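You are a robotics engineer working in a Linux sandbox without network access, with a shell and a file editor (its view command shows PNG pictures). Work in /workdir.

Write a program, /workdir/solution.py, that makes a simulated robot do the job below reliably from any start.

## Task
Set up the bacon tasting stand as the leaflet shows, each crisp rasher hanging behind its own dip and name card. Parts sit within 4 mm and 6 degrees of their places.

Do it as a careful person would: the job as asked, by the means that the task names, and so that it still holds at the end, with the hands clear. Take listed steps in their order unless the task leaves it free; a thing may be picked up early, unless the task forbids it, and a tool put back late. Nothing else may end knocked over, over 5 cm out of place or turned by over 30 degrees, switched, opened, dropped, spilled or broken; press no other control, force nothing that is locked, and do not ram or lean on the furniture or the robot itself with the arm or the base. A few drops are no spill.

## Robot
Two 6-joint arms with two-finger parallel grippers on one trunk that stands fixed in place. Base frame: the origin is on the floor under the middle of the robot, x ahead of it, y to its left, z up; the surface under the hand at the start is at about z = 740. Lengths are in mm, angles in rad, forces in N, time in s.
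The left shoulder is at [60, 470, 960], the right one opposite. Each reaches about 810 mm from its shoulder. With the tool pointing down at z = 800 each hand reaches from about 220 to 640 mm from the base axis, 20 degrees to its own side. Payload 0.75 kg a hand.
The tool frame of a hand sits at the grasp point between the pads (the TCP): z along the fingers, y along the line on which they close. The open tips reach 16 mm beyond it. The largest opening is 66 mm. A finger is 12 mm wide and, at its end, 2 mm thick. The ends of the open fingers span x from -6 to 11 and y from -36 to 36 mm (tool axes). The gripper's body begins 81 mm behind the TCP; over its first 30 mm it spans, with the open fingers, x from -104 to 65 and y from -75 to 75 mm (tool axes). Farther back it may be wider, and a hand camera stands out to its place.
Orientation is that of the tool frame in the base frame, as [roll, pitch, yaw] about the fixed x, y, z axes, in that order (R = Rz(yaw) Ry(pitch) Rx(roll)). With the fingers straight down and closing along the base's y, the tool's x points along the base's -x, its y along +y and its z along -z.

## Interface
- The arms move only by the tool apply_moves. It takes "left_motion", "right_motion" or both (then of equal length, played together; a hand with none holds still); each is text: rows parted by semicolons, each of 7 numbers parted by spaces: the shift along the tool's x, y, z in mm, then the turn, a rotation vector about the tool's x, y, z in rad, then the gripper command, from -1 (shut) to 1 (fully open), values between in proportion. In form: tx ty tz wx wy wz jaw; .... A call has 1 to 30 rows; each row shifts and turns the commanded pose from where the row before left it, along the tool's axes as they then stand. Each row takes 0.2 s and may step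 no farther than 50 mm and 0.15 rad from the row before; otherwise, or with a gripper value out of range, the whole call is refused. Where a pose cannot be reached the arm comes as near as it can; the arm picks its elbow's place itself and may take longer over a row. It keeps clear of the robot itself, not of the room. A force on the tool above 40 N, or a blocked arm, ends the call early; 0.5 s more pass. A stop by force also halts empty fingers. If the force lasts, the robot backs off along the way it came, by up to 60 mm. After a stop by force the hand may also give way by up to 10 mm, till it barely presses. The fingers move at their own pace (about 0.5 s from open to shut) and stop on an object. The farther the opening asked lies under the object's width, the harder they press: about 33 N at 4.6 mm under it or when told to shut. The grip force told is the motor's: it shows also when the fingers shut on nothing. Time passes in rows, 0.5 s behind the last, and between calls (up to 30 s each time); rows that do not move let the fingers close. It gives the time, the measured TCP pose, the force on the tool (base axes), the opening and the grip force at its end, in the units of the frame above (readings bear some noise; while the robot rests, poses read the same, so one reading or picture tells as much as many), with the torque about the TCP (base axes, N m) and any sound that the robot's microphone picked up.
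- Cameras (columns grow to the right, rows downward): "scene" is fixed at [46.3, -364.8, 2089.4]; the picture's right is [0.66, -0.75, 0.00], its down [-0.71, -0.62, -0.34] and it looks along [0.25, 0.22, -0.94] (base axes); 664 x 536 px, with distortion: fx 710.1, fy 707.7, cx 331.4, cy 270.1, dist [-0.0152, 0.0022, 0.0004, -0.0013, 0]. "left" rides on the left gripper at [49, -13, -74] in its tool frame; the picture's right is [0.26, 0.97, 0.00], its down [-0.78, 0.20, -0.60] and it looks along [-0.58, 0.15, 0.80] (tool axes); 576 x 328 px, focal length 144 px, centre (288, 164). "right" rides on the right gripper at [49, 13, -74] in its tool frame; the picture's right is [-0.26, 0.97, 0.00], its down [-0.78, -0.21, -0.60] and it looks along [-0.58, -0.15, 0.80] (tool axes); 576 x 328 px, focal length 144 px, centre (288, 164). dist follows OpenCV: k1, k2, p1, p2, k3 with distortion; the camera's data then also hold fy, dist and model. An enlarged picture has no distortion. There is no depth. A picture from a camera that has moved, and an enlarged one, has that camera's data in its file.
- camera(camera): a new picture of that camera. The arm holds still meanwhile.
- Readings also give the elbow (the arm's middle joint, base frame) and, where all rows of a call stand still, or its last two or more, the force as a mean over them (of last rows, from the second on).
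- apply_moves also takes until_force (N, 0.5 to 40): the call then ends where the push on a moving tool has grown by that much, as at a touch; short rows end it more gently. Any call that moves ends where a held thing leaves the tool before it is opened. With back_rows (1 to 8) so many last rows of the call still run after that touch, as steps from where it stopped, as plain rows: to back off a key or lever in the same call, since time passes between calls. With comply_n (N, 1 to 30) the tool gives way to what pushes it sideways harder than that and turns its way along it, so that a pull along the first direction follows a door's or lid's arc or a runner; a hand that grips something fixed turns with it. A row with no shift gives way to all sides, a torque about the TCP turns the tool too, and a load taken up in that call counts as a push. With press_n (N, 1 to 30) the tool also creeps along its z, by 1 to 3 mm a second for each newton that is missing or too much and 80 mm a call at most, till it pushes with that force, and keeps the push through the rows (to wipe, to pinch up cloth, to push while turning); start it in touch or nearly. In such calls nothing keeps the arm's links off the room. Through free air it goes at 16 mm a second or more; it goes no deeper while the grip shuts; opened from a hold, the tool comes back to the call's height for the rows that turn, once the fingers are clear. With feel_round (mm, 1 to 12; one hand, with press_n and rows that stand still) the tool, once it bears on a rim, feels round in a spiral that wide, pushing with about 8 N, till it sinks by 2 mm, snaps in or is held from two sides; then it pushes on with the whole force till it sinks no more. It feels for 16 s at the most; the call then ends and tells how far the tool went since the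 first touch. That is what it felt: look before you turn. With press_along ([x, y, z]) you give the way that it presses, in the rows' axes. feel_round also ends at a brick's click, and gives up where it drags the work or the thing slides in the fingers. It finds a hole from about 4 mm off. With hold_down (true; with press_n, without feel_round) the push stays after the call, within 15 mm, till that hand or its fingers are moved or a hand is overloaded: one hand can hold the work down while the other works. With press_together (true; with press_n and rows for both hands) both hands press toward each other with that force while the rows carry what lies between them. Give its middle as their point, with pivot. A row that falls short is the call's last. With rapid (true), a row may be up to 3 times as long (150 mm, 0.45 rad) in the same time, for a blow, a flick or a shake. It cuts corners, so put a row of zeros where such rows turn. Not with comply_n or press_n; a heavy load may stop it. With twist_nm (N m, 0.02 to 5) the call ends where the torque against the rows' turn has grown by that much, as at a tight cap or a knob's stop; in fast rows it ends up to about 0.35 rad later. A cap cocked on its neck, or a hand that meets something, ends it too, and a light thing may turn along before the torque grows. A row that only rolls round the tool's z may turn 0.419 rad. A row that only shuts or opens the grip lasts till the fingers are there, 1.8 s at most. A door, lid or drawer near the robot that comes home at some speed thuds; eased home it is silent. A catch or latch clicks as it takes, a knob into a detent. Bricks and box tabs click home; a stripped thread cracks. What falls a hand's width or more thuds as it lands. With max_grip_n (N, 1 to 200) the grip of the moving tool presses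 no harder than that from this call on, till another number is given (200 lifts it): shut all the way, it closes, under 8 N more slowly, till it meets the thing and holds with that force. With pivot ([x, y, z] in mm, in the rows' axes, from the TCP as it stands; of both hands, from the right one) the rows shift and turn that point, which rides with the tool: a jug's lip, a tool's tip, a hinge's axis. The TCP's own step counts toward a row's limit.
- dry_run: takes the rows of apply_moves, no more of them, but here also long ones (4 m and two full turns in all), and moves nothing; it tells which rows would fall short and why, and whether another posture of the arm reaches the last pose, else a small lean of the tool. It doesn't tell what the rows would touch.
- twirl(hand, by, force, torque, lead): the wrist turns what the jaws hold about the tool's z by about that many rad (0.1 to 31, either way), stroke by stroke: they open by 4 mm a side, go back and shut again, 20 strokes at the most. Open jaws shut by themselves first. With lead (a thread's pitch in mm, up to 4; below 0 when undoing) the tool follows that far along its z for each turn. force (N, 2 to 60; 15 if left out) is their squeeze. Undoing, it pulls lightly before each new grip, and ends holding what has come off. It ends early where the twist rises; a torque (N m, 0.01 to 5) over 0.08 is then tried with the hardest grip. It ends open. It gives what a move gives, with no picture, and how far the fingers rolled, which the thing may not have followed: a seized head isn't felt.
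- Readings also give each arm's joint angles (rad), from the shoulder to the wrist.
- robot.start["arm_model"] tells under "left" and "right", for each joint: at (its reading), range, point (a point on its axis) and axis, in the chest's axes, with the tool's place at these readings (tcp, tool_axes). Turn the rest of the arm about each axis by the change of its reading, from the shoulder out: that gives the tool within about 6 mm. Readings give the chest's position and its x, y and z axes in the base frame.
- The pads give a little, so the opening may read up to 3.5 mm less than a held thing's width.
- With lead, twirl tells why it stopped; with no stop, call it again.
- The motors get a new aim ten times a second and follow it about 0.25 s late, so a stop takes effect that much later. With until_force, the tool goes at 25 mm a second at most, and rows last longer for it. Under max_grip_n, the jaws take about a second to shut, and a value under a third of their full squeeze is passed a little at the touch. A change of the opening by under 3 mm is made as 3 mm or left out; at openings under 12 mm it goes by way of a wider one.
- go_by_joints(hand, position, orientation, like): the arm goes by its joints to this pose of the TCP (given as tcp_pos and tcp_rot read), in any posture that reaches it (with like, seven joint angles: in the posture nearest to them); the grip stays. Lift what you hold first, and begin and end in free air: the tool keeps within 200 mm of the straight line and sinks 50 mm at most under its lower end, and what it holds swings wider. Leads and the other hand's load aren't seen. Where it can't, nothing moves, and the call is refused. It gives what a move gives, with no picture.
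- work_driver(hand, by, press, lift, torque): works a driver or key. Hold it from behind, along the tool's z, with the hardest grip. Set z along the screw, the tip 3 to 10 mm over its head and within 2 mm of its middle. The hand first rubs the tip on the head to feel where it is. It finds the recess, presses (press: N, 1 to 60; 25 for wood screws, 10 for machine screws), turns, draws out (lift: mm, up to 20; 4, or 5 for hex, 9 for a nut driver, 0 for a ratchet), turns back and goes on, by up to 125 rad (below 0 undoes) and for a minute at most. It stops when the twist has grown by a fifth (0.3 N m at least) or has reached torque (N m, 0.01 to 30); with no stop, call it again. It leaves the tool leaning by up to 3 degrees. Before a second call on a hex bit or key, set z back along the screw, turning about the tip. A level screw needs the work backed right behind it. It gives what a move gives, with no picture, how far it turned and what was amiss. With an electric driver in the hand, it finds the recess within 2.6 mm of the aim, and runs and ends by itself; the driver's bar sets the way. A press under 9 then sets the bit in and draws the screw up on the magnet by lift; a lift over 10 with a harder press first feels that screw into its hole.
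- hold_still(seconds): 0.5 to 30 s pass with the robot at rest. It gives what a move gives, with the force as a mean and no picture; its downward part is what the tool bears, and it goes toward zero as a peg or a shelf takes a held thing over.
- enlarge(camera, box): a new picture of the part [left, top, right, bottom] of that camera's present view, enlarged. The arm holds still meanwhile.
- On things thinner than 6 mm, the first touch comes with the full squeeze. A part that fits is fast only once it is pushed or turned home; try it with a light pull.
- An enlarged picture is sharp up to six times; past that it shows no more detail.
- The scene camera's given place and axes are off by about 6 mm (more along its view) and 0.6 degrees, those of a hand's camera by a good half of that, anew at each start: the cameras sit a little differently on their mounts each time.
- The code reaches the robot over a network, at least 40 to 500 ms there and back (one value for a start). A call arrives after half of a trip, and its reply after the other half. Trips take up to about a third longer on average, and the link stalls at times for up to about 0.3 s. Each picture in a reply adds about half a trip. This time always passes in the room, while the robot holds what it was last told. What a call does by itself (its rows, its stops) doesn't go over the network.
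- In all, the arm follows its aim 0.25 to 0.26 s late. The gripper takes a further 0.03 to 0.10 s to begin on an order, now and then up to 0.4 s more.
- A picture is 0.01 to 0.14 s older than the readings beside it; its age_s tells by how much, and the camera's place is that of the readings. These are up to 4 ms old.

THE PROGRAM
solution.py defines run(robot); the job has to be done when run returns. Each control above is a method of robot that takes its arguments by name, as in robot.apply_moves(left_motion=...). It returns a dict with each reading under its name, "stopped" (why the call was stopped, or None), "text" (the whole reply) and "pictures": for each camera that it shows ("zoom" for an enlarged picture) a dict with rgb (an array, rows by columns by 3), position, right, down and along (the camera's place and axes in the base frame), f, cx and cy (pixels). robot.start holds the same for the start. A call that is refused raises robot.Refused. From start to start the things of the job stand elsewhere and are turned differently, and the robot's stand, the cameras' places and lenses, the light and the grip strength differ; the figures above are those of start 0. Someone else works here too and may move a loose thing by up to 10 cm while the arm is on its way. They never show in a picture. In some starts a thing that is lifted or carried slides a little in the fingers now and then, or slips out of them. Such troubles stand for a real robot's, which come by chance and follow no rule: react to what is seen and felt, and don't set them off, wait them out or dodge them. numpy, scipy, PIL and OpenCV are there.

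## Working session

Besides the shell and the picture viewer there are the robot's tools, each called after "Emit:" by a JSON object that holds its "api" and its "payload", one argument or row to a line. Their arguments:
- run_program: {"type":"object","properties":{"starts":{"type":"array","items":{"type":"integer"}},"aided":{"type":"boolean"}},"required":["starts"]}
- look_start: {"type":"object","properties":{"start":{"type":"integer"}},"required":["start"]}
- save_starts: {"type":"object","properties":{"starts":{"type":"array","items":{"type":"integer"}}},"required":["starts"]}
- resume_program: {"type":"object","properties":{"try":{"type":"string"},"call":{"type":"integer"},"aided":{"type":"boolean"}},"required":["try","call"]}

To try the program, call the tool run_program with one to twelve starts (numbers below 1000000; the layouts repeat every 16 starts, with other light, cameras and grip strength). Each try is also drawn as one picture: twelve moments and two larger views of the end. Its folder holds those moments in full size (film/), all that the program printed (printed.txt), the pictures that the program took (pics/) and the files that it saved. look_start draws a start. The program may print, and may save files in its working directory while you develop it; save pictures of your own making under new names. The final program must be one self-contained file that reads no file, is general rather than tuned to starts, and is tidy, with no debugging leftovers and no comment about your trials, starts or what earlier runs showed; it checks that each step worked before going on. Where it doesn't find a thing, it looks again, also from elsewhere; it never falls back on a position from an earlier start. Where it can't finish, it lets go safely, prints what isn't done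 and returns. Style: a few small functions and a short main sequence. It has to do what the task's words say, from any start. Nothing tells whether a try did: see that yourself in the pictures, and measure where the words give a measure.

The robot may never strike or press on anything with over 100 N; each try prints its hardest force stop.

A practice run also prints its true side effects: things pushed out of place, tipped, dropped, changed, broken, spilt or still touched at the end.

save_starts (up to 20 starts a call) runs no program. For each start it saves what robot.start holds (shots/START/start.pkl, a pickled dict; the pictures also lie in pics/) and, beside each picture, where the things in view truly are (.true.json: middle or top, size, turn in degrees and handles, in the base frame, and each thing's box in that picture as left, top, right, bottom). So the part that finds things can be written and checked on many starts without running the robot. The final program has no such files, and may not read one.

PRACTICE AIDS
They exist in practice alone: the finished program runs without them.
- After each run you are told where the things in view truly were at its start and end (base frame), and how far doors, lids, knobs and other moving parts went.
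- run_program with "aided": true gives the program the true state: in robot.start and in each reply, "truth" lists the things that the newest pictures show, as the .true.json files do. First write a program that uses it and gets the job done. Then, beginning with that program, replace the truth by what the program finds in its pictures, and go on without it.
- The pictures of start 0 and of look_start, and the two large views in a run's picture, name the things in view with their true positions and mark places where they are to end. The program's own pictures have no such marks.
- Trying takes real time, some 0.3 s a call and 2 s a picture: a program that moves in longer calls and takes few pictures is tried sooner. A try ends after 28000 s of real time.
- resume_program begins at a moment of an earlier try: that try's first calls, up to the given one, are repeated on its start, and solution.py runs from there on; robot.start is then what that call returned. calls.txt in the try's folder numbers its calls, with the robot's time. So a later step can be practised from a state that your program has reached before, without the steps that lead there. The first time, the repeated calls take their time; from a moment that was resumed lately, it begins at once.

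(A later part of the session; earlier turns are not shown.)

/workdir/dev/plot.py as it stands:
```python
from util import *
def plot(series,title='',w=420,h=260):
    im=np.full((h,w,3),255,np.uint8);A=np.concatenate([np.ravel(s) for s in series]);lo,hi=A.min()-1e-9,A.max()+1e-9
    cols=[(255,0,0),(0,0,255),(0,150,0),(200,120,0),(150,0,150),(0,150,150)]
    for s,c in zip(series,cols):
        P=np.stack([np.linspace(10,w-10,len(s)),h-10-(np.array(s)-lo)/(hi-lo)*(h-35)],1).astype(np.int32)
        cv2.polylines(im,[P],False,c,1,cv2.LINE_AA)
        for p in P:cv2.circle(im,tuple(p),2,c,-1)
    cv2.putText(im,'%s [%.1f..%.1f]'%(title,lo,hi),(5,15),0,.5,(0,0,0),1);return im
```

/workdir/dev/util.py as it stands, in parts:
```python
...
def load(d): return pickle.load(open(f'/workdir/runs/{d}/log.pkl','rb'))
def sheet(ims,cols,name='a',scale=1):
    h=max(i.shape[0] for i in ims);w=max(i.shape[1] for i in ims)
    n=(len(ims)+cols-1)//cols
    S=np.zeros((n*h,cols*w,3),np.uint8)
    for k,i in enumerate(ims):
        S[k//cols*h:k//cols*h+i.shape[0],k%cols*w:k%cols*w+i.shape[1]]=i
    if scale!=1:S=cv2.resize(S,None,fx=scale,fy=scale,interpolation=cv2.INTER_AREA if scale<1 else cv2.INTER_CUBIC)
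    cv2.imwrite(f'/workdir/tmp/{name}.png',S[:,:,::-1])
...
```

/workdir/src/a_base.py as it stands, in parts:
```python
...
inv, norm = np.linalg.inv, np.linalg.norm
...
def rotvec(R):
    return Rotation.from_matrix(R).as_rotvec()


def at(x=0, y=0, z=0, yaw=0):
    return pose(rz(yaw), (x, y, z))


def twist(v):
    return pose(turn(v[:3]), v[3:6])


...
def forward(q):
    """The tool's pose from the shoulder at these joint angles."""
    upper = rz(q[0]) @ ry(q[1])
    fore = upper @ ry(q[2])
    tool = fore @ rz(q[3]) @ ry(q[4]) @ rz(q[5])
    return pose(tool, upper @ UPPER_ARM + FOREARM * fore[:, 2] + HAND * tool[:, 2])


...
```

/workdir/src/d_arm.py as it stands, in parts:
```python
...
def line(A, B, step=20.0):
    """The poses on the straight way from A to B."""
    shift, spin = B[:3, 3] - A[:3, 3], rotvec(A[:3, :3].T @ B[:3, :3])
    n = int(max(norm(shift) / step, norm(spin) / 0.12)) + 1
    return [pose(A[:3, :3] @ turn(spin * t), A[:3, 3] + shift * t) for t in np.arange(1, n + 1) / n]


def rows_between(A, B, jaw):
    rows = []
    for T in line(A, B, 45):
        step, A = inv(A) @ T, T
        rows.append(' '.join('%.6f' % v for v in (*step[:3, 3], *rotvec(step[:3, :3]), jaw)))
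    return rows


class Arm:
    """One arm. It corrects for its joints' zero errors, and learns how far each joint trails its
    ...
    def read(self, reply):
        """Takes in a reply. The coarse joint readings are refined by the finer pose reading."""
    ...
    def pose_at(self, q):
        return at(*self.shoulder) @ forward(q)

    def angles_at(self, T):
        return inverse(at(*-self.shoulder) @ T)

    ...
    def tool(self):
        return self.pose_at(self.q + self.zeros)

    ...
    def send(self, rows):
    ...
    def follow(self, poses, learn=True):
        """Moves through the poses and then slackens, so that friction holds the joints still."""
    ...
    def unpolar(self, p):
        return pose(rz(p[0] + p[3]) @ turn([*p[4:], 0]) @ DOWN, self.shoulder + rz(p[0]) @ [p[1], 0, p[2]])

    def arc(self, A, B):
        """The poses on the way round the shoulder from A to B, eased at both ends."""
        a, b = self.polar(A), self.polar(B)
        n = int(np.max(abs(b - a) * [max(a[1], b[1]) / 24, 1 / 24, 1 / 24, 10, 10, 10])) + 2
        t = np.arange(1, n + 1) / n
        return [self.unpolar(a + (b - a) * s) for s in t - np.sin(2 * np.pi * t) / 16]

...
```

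View /workdir/tmp/a.png

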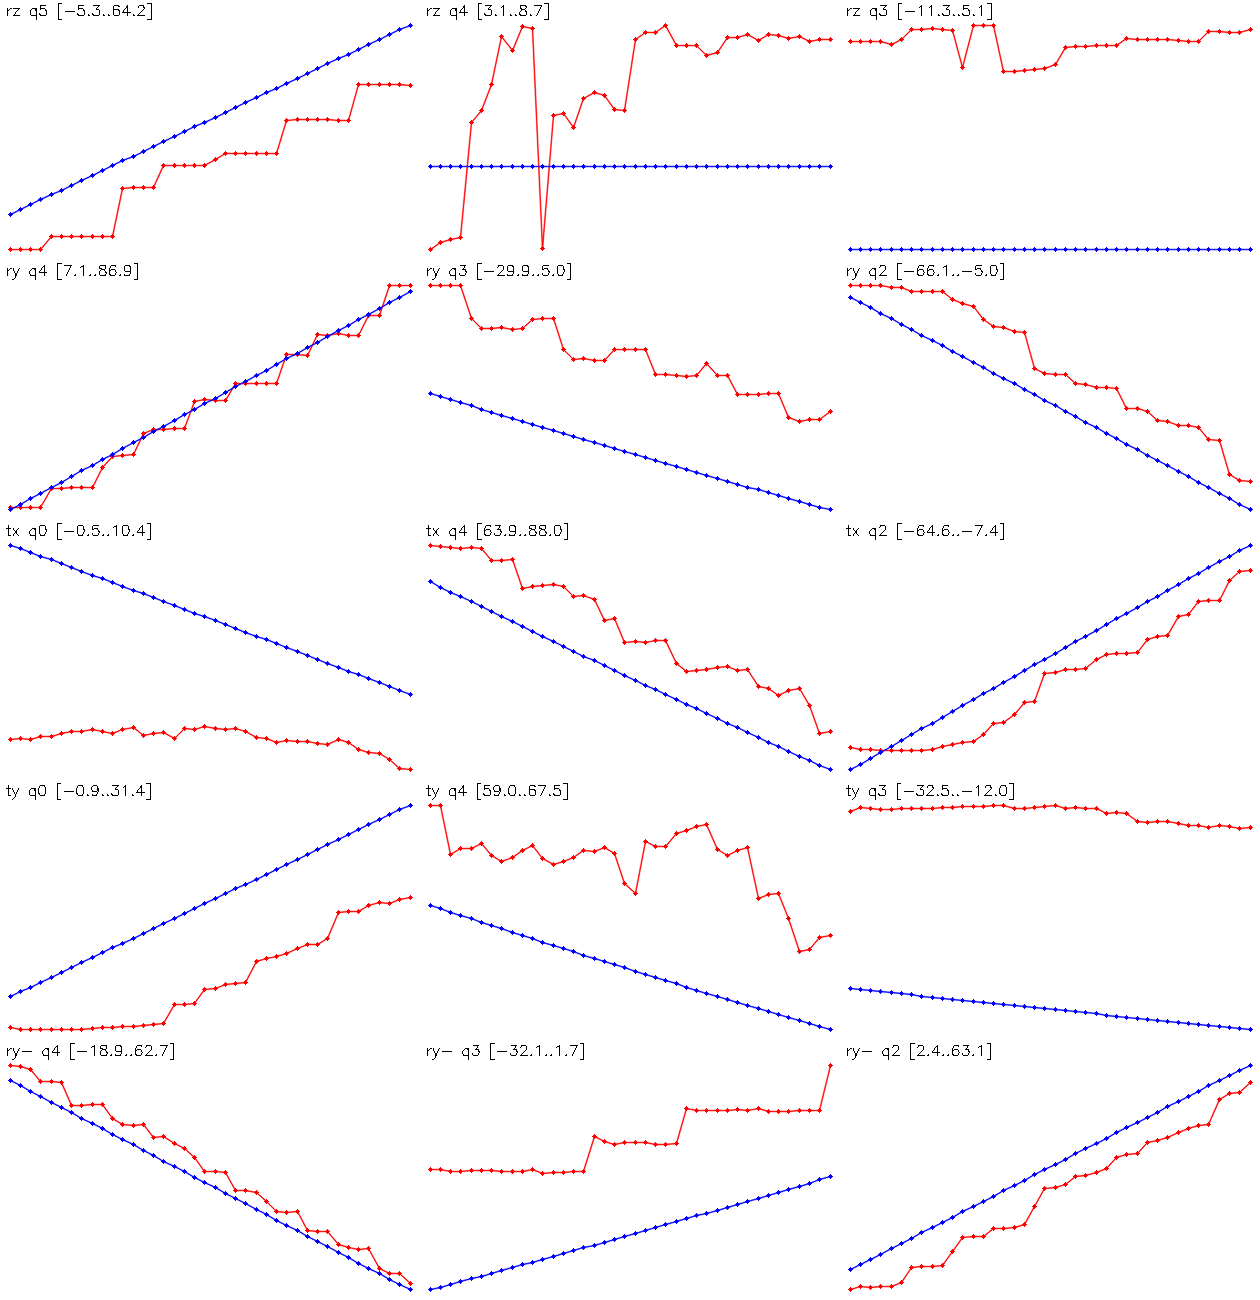

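```bash
cd /workdir; cat > dev/p_servo.py <<'E'


import pickle
np.set_printoptions(precision=1,suppress=True,linewidth=200)
def run(robot):
    a=Arm(robot,'right')
    T=a.unpolar([.5,450,40,.3,0,0])
    a.follow(a.arc(a.tool,T));a.follow(line(a.tool,T))
    q0=a.angles_at(T);LOG={}
    for tag,row,n in(('rz',[0,0,0,0,0,.0015],36),('ry',[0,0,0,0,.001,0],36),('tz',[0,0,.3,0,0,0],36)):
        LOG[tag]=[]
        for i in range(n):
            r=robot.apply_moves(right_motion=' '.join(map(str,row))+' 1');q1=Arm.read(a,r) or a.q
            r=robot.hold_still(seconds=2);a.read(r);a.command=a.command@twist(np.array(row)[[3,4,5,0,1,2]])
            LOG[tag].append((a.q-q0,a.angles_at(a.command)-q0,a.command,a.reading,a.q,r['right_force'],r['right_ft_torque'],q1-q0))
    pickle.dump(LOG,open('log.pkl','wb'))
    print(r['text'][:900])
E
cat src/a_base.py src/d_arm.py dev/p_servo.py > solution.py
```

```text
(no output)
```

Emit:
{"api": "run_program", "payload": {
  "starts": [0]
}}

```text
start 0: the program ran to its end; ended at 396 s after 218 calls; force stops 0; side effects: none; picture: runs/016_start0/film.png
truly, at the start (base frame, mm): walnut tasting stand middle [418.0, -85.0, 758.0], turned -86.0 degrees; brass post middle [254.0, 251.0, 829.0], turned -85.0 degrees; brass post middle [258.0, 198.0, 829.0], turned -85.0 degrees; bacon rail middle [256.0, -50.0, 747.0], turned 96.0 degrees; crisp maple rasher middle [397.0, -377.0, 815.0], turned 7.0 degrees; mustard cup middle [435.0, 298.0, 758.0], turned 74.0 degrees; maple name card middle [481.0, 194.0, 774.0], turned -82.0 degrees; crisp pepper rasher middle [274.0, -391.0, 815.0], turned 7.0 degrees; barbecue sauce cup middle [358.0, 374.0, 758.0], turned -95.0 degrees; pepper name card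 middle [386.0, 180.0, 774.0], turned -82.0 degrees; crisp chilli rasher middle [458.0, -370.0, 815.0], turned 7.0 degrees; ketchup cup middle [333.0, 298.0, 758.0], turned 80.0 degrees; chilli name card middle [434.0, 187.0, 774.0], turned -82.0 degrees; crisp herb rasher middle [335.0, -384.0, 815.0], turned 7.0 degrees; herb dip cup middle [528.0, 303.0, 758.0], turned -90.0 degrees; herb name card middle [339.0, 173.0, 774.0], turned -82.0 degrees
truly, at the end (base frame, mm): walnut tasting stand middle [418.0, -85.0, 758.0], turned -86.0 degrees; brass post middle [254.0, 251.0, 829.0], turned -85.0 degrees; brass post middle [258.0, 198.0, 829.0], turned -85.0 degrees; bacon rail middle [256.0, -50.0, 747.0], turned 96.0 degrees; crisp maple rasher middle [397.0, -377.0, 815.0], turned 7.0 degrees; mustard cup middle [435.0, 298.0, 758.0], turned 74.0 degrees; maple name card middle [481.0, 194.0, 774.0], turned -82.0 degrees; crisp pepper rasher middle [274.0, -391.0, 815.0], turned 7.0 degrees; barbecue sauce cup middle [358.0, 374.0, 758.0], turned -95.0 degrees; pepper name card middle [386.0, 180.0, 774.0], turned -82.0 degrees; crisp chilli rasher middle [458.0, -370.0, 815.0], turned 7.0 degrees; ketchup cup middle [333.0, 298.0, 758.0], turned 80.0 degrees; chilli name card middle [434.0, 187.0, 774.0], turned -82.0 degrees; herb dip cup middle [528.0, 303.0, 758.0], turned -90.0 degrees; herb name card middle [339.0, 173.0, 774.0], turned -82.0 degrees; baking rack middle [366.0, -380.0, 798.0], turned 7.0 degrees
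time_s: 396.4
left_tcp_pos: [421.4, 324.6, 1007.5]
left_tcp_rot: [3.134, -0.021, 3.138]
left_force: [-0.5, 0.2, 0.5]
left_mean force: [0.05, 0.04, -0.18]
left_ft_torque: [-0.01, 0.02, 0.0]
left_finger_gap: 65.9
left_grasp_force: 0.0
left_joint angles: [0.382, 0.126, 0.0, 1.588, 0.002, 1.45, 0.379]
left_elbow: [150.0, 434.0, 1249.8]
right_tcp_pos: [455.2, -254.6, 991.7]
right_tcp_rot: [3.138, -0.038, -2.395]
right_force: [0.3, 0.1, 0.6]
right_mean force: [0.74, 0.2, 1.76]
right_ft_torque: [-0.05, 0.09, 0.02]
right_finger_gap: 65.9
right_grasp_force: 0.1
right_joint angles: [0.503, 0.351, 0.0, 1.319, -0.007, 1.51, -0.246]
right_elbow: [199.1, -392.9, 1220.8]
chest position: [0.1, 0.1, 960.1]
chest axes: [[1.0, 0.0, 0.0], [0.0, 1.0, 0.0], [0.0, 0.0, 1.0]]
```

```bash
cd /workdir/dev; cat > v3.py <<'E'
from plot import *
import sys; sys.path.insert(0,'../src')
from a_base import *
L=load('016_start0');ims=[]
def tau(l):
    q=l[4];T=forward(q);J=[]
    for j in range(6):
        d=np.zeros(6);d[j]=1e-5;U=forward(q+d);J.append(np.r_[(U[:3,3]-T[:3,3])/1e3,rotvec(U[:3,:3]@T[:3,:3].T)]/1e-5)
    return -np.array(J)@np.r_[l[5],l[6]]
for tag,js in(('rz',[5,4]),('ry',[4,2,1]),('tz',[1,2,4])):
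    t=np.array([tau(l) for l in L[tag]])
    for j in js:
        ims.append(plot([[l[0][j]*1e3 for l in L[tag]],[l[1][j]*1e3 for l in L[tag]],[l[7][j]*1e3 for l in L[tag]]],tag+' q%d'%j))
        ims.append(plot([t[:,j]*100],tag+' tau%d x100'%j))
sheet(ims,4)
E
python v3.py
```

```text
(no output)
```

View /workdir/tmp/a.png

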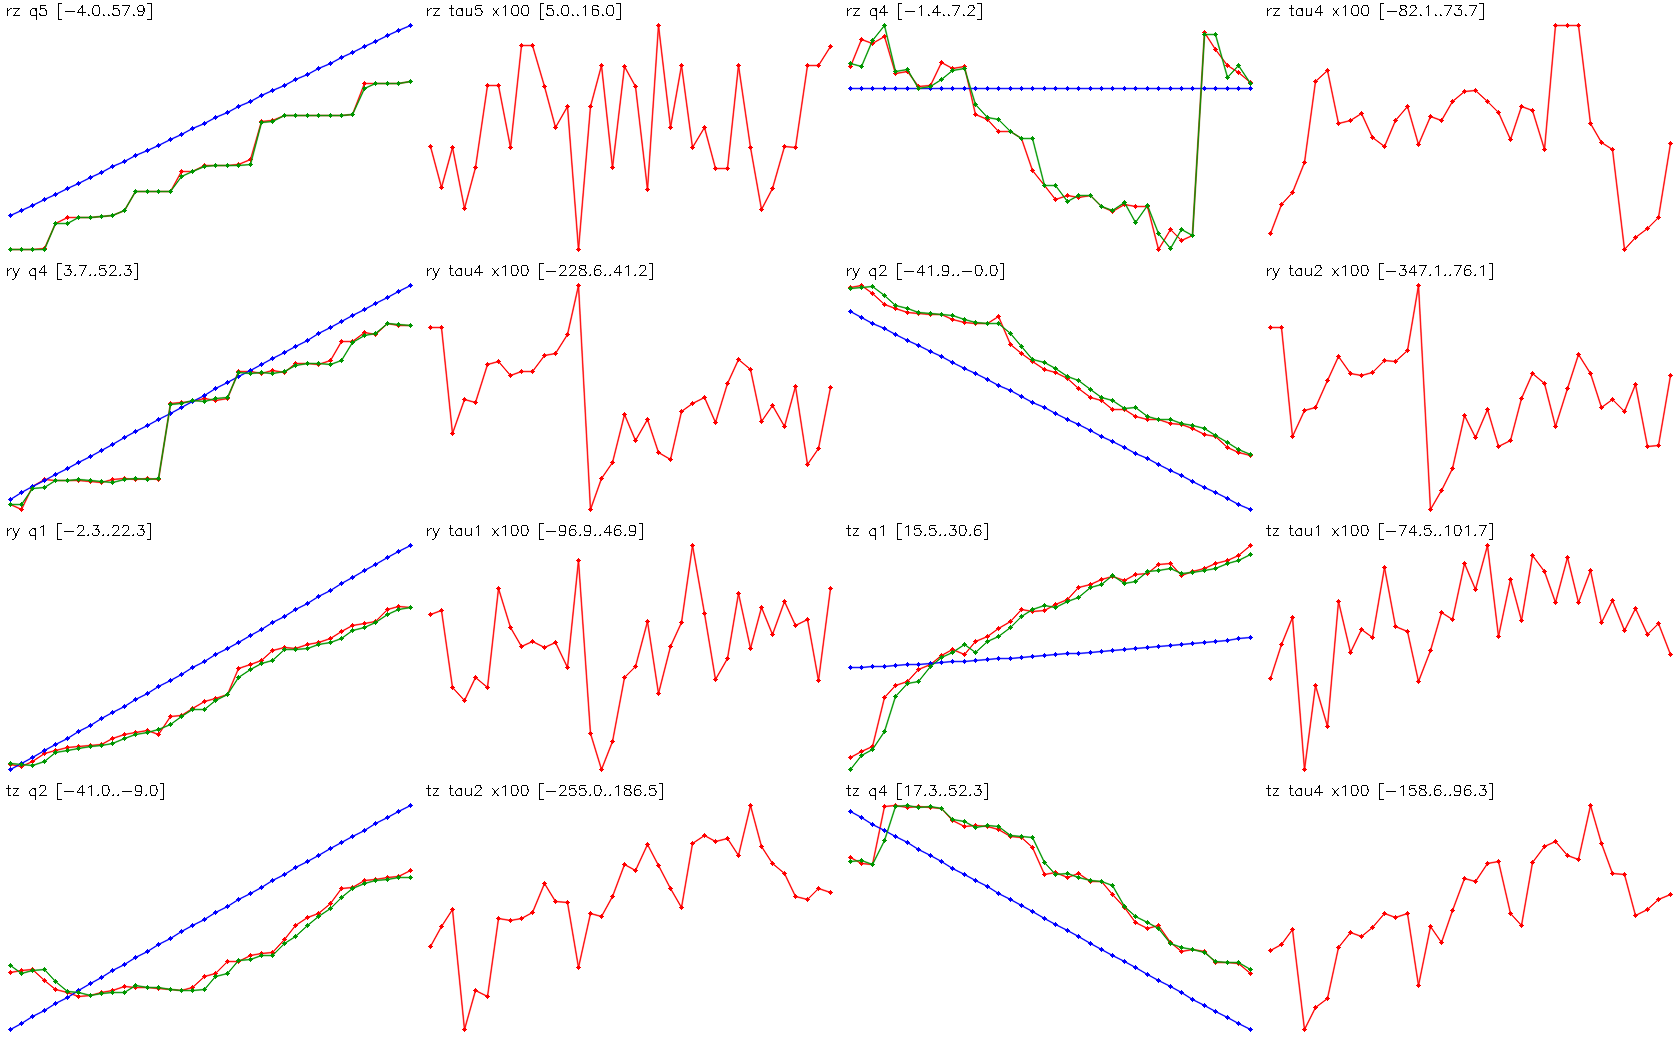

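```bash
cd /workdir/runs; for d in 013_start0 013_start13 014_start0 015_start0 016_start0; do stat -c '%n %w %y' $d/calls.txt $d/film.png; done; head -20 013_start0/calls.txt | cut -c1-150; ls 013_start0
```

```text
013_start0/calls.txt 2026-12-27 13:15:37.874947642 +0000 1970-01-01 00:00:00.000000000 +0000
013_start0/film.png 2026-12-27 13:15:37.870947642 +0000 1970-01-01 00:00:00.000000000 +0000
013_start13/calls.txt 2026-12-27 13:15:36.158947719 +0000 1970-01-01 00:00:00.000000000 +0000
013_start13/film.png 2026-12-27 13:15:36.154947719 +0000 1970-01-01 00:00:00.000000000 +0000
014_start0/calls.txt 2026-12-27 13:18:35.422939668 +0000 1970-01-01 00:00:00.000000000 +0000
014_start0/film.png 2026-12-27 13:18:35.422939668 +0000 1970-01-01 00:00:00.000000000 +0000
015_start0/calls.txt 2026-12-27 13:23:36.578926144 +0000 1970-01-01 00:00:00.000000000 +0000
015_start0/film.png 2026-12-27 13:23:36.574926144 +0000 1970-01-01 00:00:00.000000000 +0000
016_start0/calls.txt 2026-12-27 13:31:51.282903927 +0000 1970-01-01 00:00:00.000000000 +0000
016_start0/film.png 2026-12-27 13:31:51.278903927 +0000 1970-01-01 00:00:00.000000000 +0000
1 6.7 s apply_moves
2 9.5 s apply_moves
3 16.2 s apply_moves
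4 22.4 s apply_moves
5 22.6 s enlarge
6 22.9 s enlarge
7 23.2 s enlarge
8 23.5 s enlarge
9 23.8 s enlarge
10 30.6 s apply_moves
11 34.9 s apply_moves
12 36.4 s apply_moves
13 37.9 s apply_moves
14 39.4 s apply_moves
15 40.9 s apply_moves
16 42.4 s apply_moves
17 44.0 s apply_moves
18 45.5 s apply_moves
19 47.0 s apply_moves
20 48.5 s apply_moves
calls.txt
film
film.png
log.pkl
pics
printed.txt
solution.py
```

```bash
cd /workdir; cat > dev/p_survey.py <<'E'


import pickle
def jac(a,q):
    return np.array([(a.pose_at(q+d)[:3,3]-a.pose_at(q)[:3,3])/1e-5 for d in np.eye(6)*1e-5]).T
NOISE=np.array([1.2,1.5,1.5,3,4,4])*1e-3
class A2(Arm):
    way=np.zeros(6);LOG=None
    def go(self,qs,relax=0,hold=1,slow=1,freeze=False,tag=''):
        rows,start,last,way=[],self.q,self.q,self.way.copy();moved=np.zeros(6,bool)
        for q in qs:
            moving=abs(q-last)>5e-4;moved|=moving
            way,last=np.where(moving,np.sign(q-last),way),np.where(moving,q,last)
            aim=q+self.lag[:,0]+np.where(moved,way,0)*self.lag[:,1]
            if freeze:aim[3:]=self.angles_at(self.command)[3:];moved[3:]=False
            C=self.pose_at(aim)
            for T in line(self.command,C,45 if slow==1 else 2.5):rows+=rows_between(self.command,T,1);self.command=T
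        rows+=rows_between(self.command,self.command,1)*hold
        if relax:
            c=aim-np.where(moved,way,0)*self.lag[:,1]
            for k in range(1,relax+1):
                T=self.pose_at(aim+(c-aim)*k/relax);rows+=rows_between(self.command,T,1);self.command=T
        self.send(rows);self.way=way
        d=min(norm(q-start),1);self.lag_doubt=self.lag_doubt+np.diag([5e-4+4e-3*d,1e-4+5e-4*d])**2
        for j in np.flatnonzero(moved):
            h,P=np.array([1,way[j]]),self.lag_doubt[j];g=P@h/(h@P@h+NOISE[j]**2)
            self.lag[j]+=g*(aim[j]-self.q[j]-h@self.lag[j]);self.lag_doubt[j]=P-np.outer(g,h@P)
        self.LOG.append(dict(tag=tag,start=start,want=q,aim=aim,cmd=self.angles_at(self.command),q=self.q,way=way*moved,lag=self.lag.copy(),err=self.pose_at(self.q)[:3,3]-self.pose_at(q)[:3,3]))
    def to(self,T,**k): self.go([self.angles_at(P) for P in line(self.tool,T)],**k)
    def big(self,T,**k):
        q=self.q.copy();q[:3]+=np.linalg.solve(jac(self,q)[:,:3],T[:3,3]-self.tool[:3,3]);self.go([q],**k)
    def shift(self,d,tag,T):
        C=at(*d)@self.command;s=self.q;self.send(rows_between(self.command,C,1)+rows_between(C,C,1));self.command=C
        self.LOG.append(dict(tag=tag,start=s,aim=self.angles_at(C),cmd=self.angles_at(C),q=self.q,err=self.tool[:3,3]-T[:3,3]))
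def run(robot):
    LOG=[]
    arms=[Arm(robot,'left'),A2(robot,'right')]
    for a in arms:
        up=a.tool.copy();up[2,3]=1070
        a.follow(line(a.tool,up)+a.arc(up,a.parked),learn=False)
    def snap(box):
        r=robot.enlarge(camera='scene',box=[int(v) for v in box]);p=dict(r['pictures']['zoom']);p['truth']=r.get('truth');p['box']=box;LOG.append(p);return p
    for b in[(0,0,332,268),(332,0,664,268),(0,268,332,536),(332,268,664,536),(0,0,664,536)]:snap(b)
    p=LOG[-1]
    for P in([760,-150,860],[470,-470,800]):
        t=[t for t in p['truth'] if 'stand' in t['name']][0]['centre'];d=np.array(P)+[0,t[1]+120,0]-p['position'];z=d@p['along']
        u=np.clip(d@p['right']/z*p['f']+p['cx'],111,553);v=np.clip(d@p['down']/z*p['f']+p['cy'],90,446);snap((u-110,v-89,u+110,v+89))
    pickle.dump(LOG,open('log.pkl','wb'))
    rng=np.random.default_rng(int(robot.start['right_tcp_pos'][0]*10));a.LOG=[]
    for trial in range(12):
        s='ABCDEF'[trial%6]
        T=a.unpolar([rng.uniform(.5,.9),rng.uniform(430,520),20,rng.uniform(-1.2,1.2),0,rng.uniform(-.3,0)]);up=at(0,0,50)@T
        a.go([a.angles_at(P) for P in a.arc(a.tool,up)+line(up,T)],tag=s+'in',relax=3*(s=='B'))
        T=at(*rng.normal(0,1.5,2),-8)@T
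        for i in range(5):
            tag=s+str(i)
            if i==4:T=at(0,0,-5)@T
            if s=='A':a.to(T,tag=tag)
            if s=='B':a.to(T,tag=tag,relax=3,slow=2)
            if s=='C':a.big(T,tag=tag,freeze=True)
            if s=='D':a.shift((T[:3,3]-a.tool[:3,3])*1.3 if i<4 else [0,0,-5],tag,T)
            if s=='E':a.go([a.angles_at(P) for P in([at(0,0,8)@T] if 0<i<4 else [])+[at(0,0,3)@T,T]],tag=tag)
            if s=='F':
                T[2,3]-=2*(i<4);a.big(T,tag=tag,freeze=True,slow=2)
    pickle.dump(a.LOG,open('servo.pkl','wb'))
E
cat src/a_base.py src/d_arm.py dev/p_survey.py > solution.py
```

```text
(no output)
```

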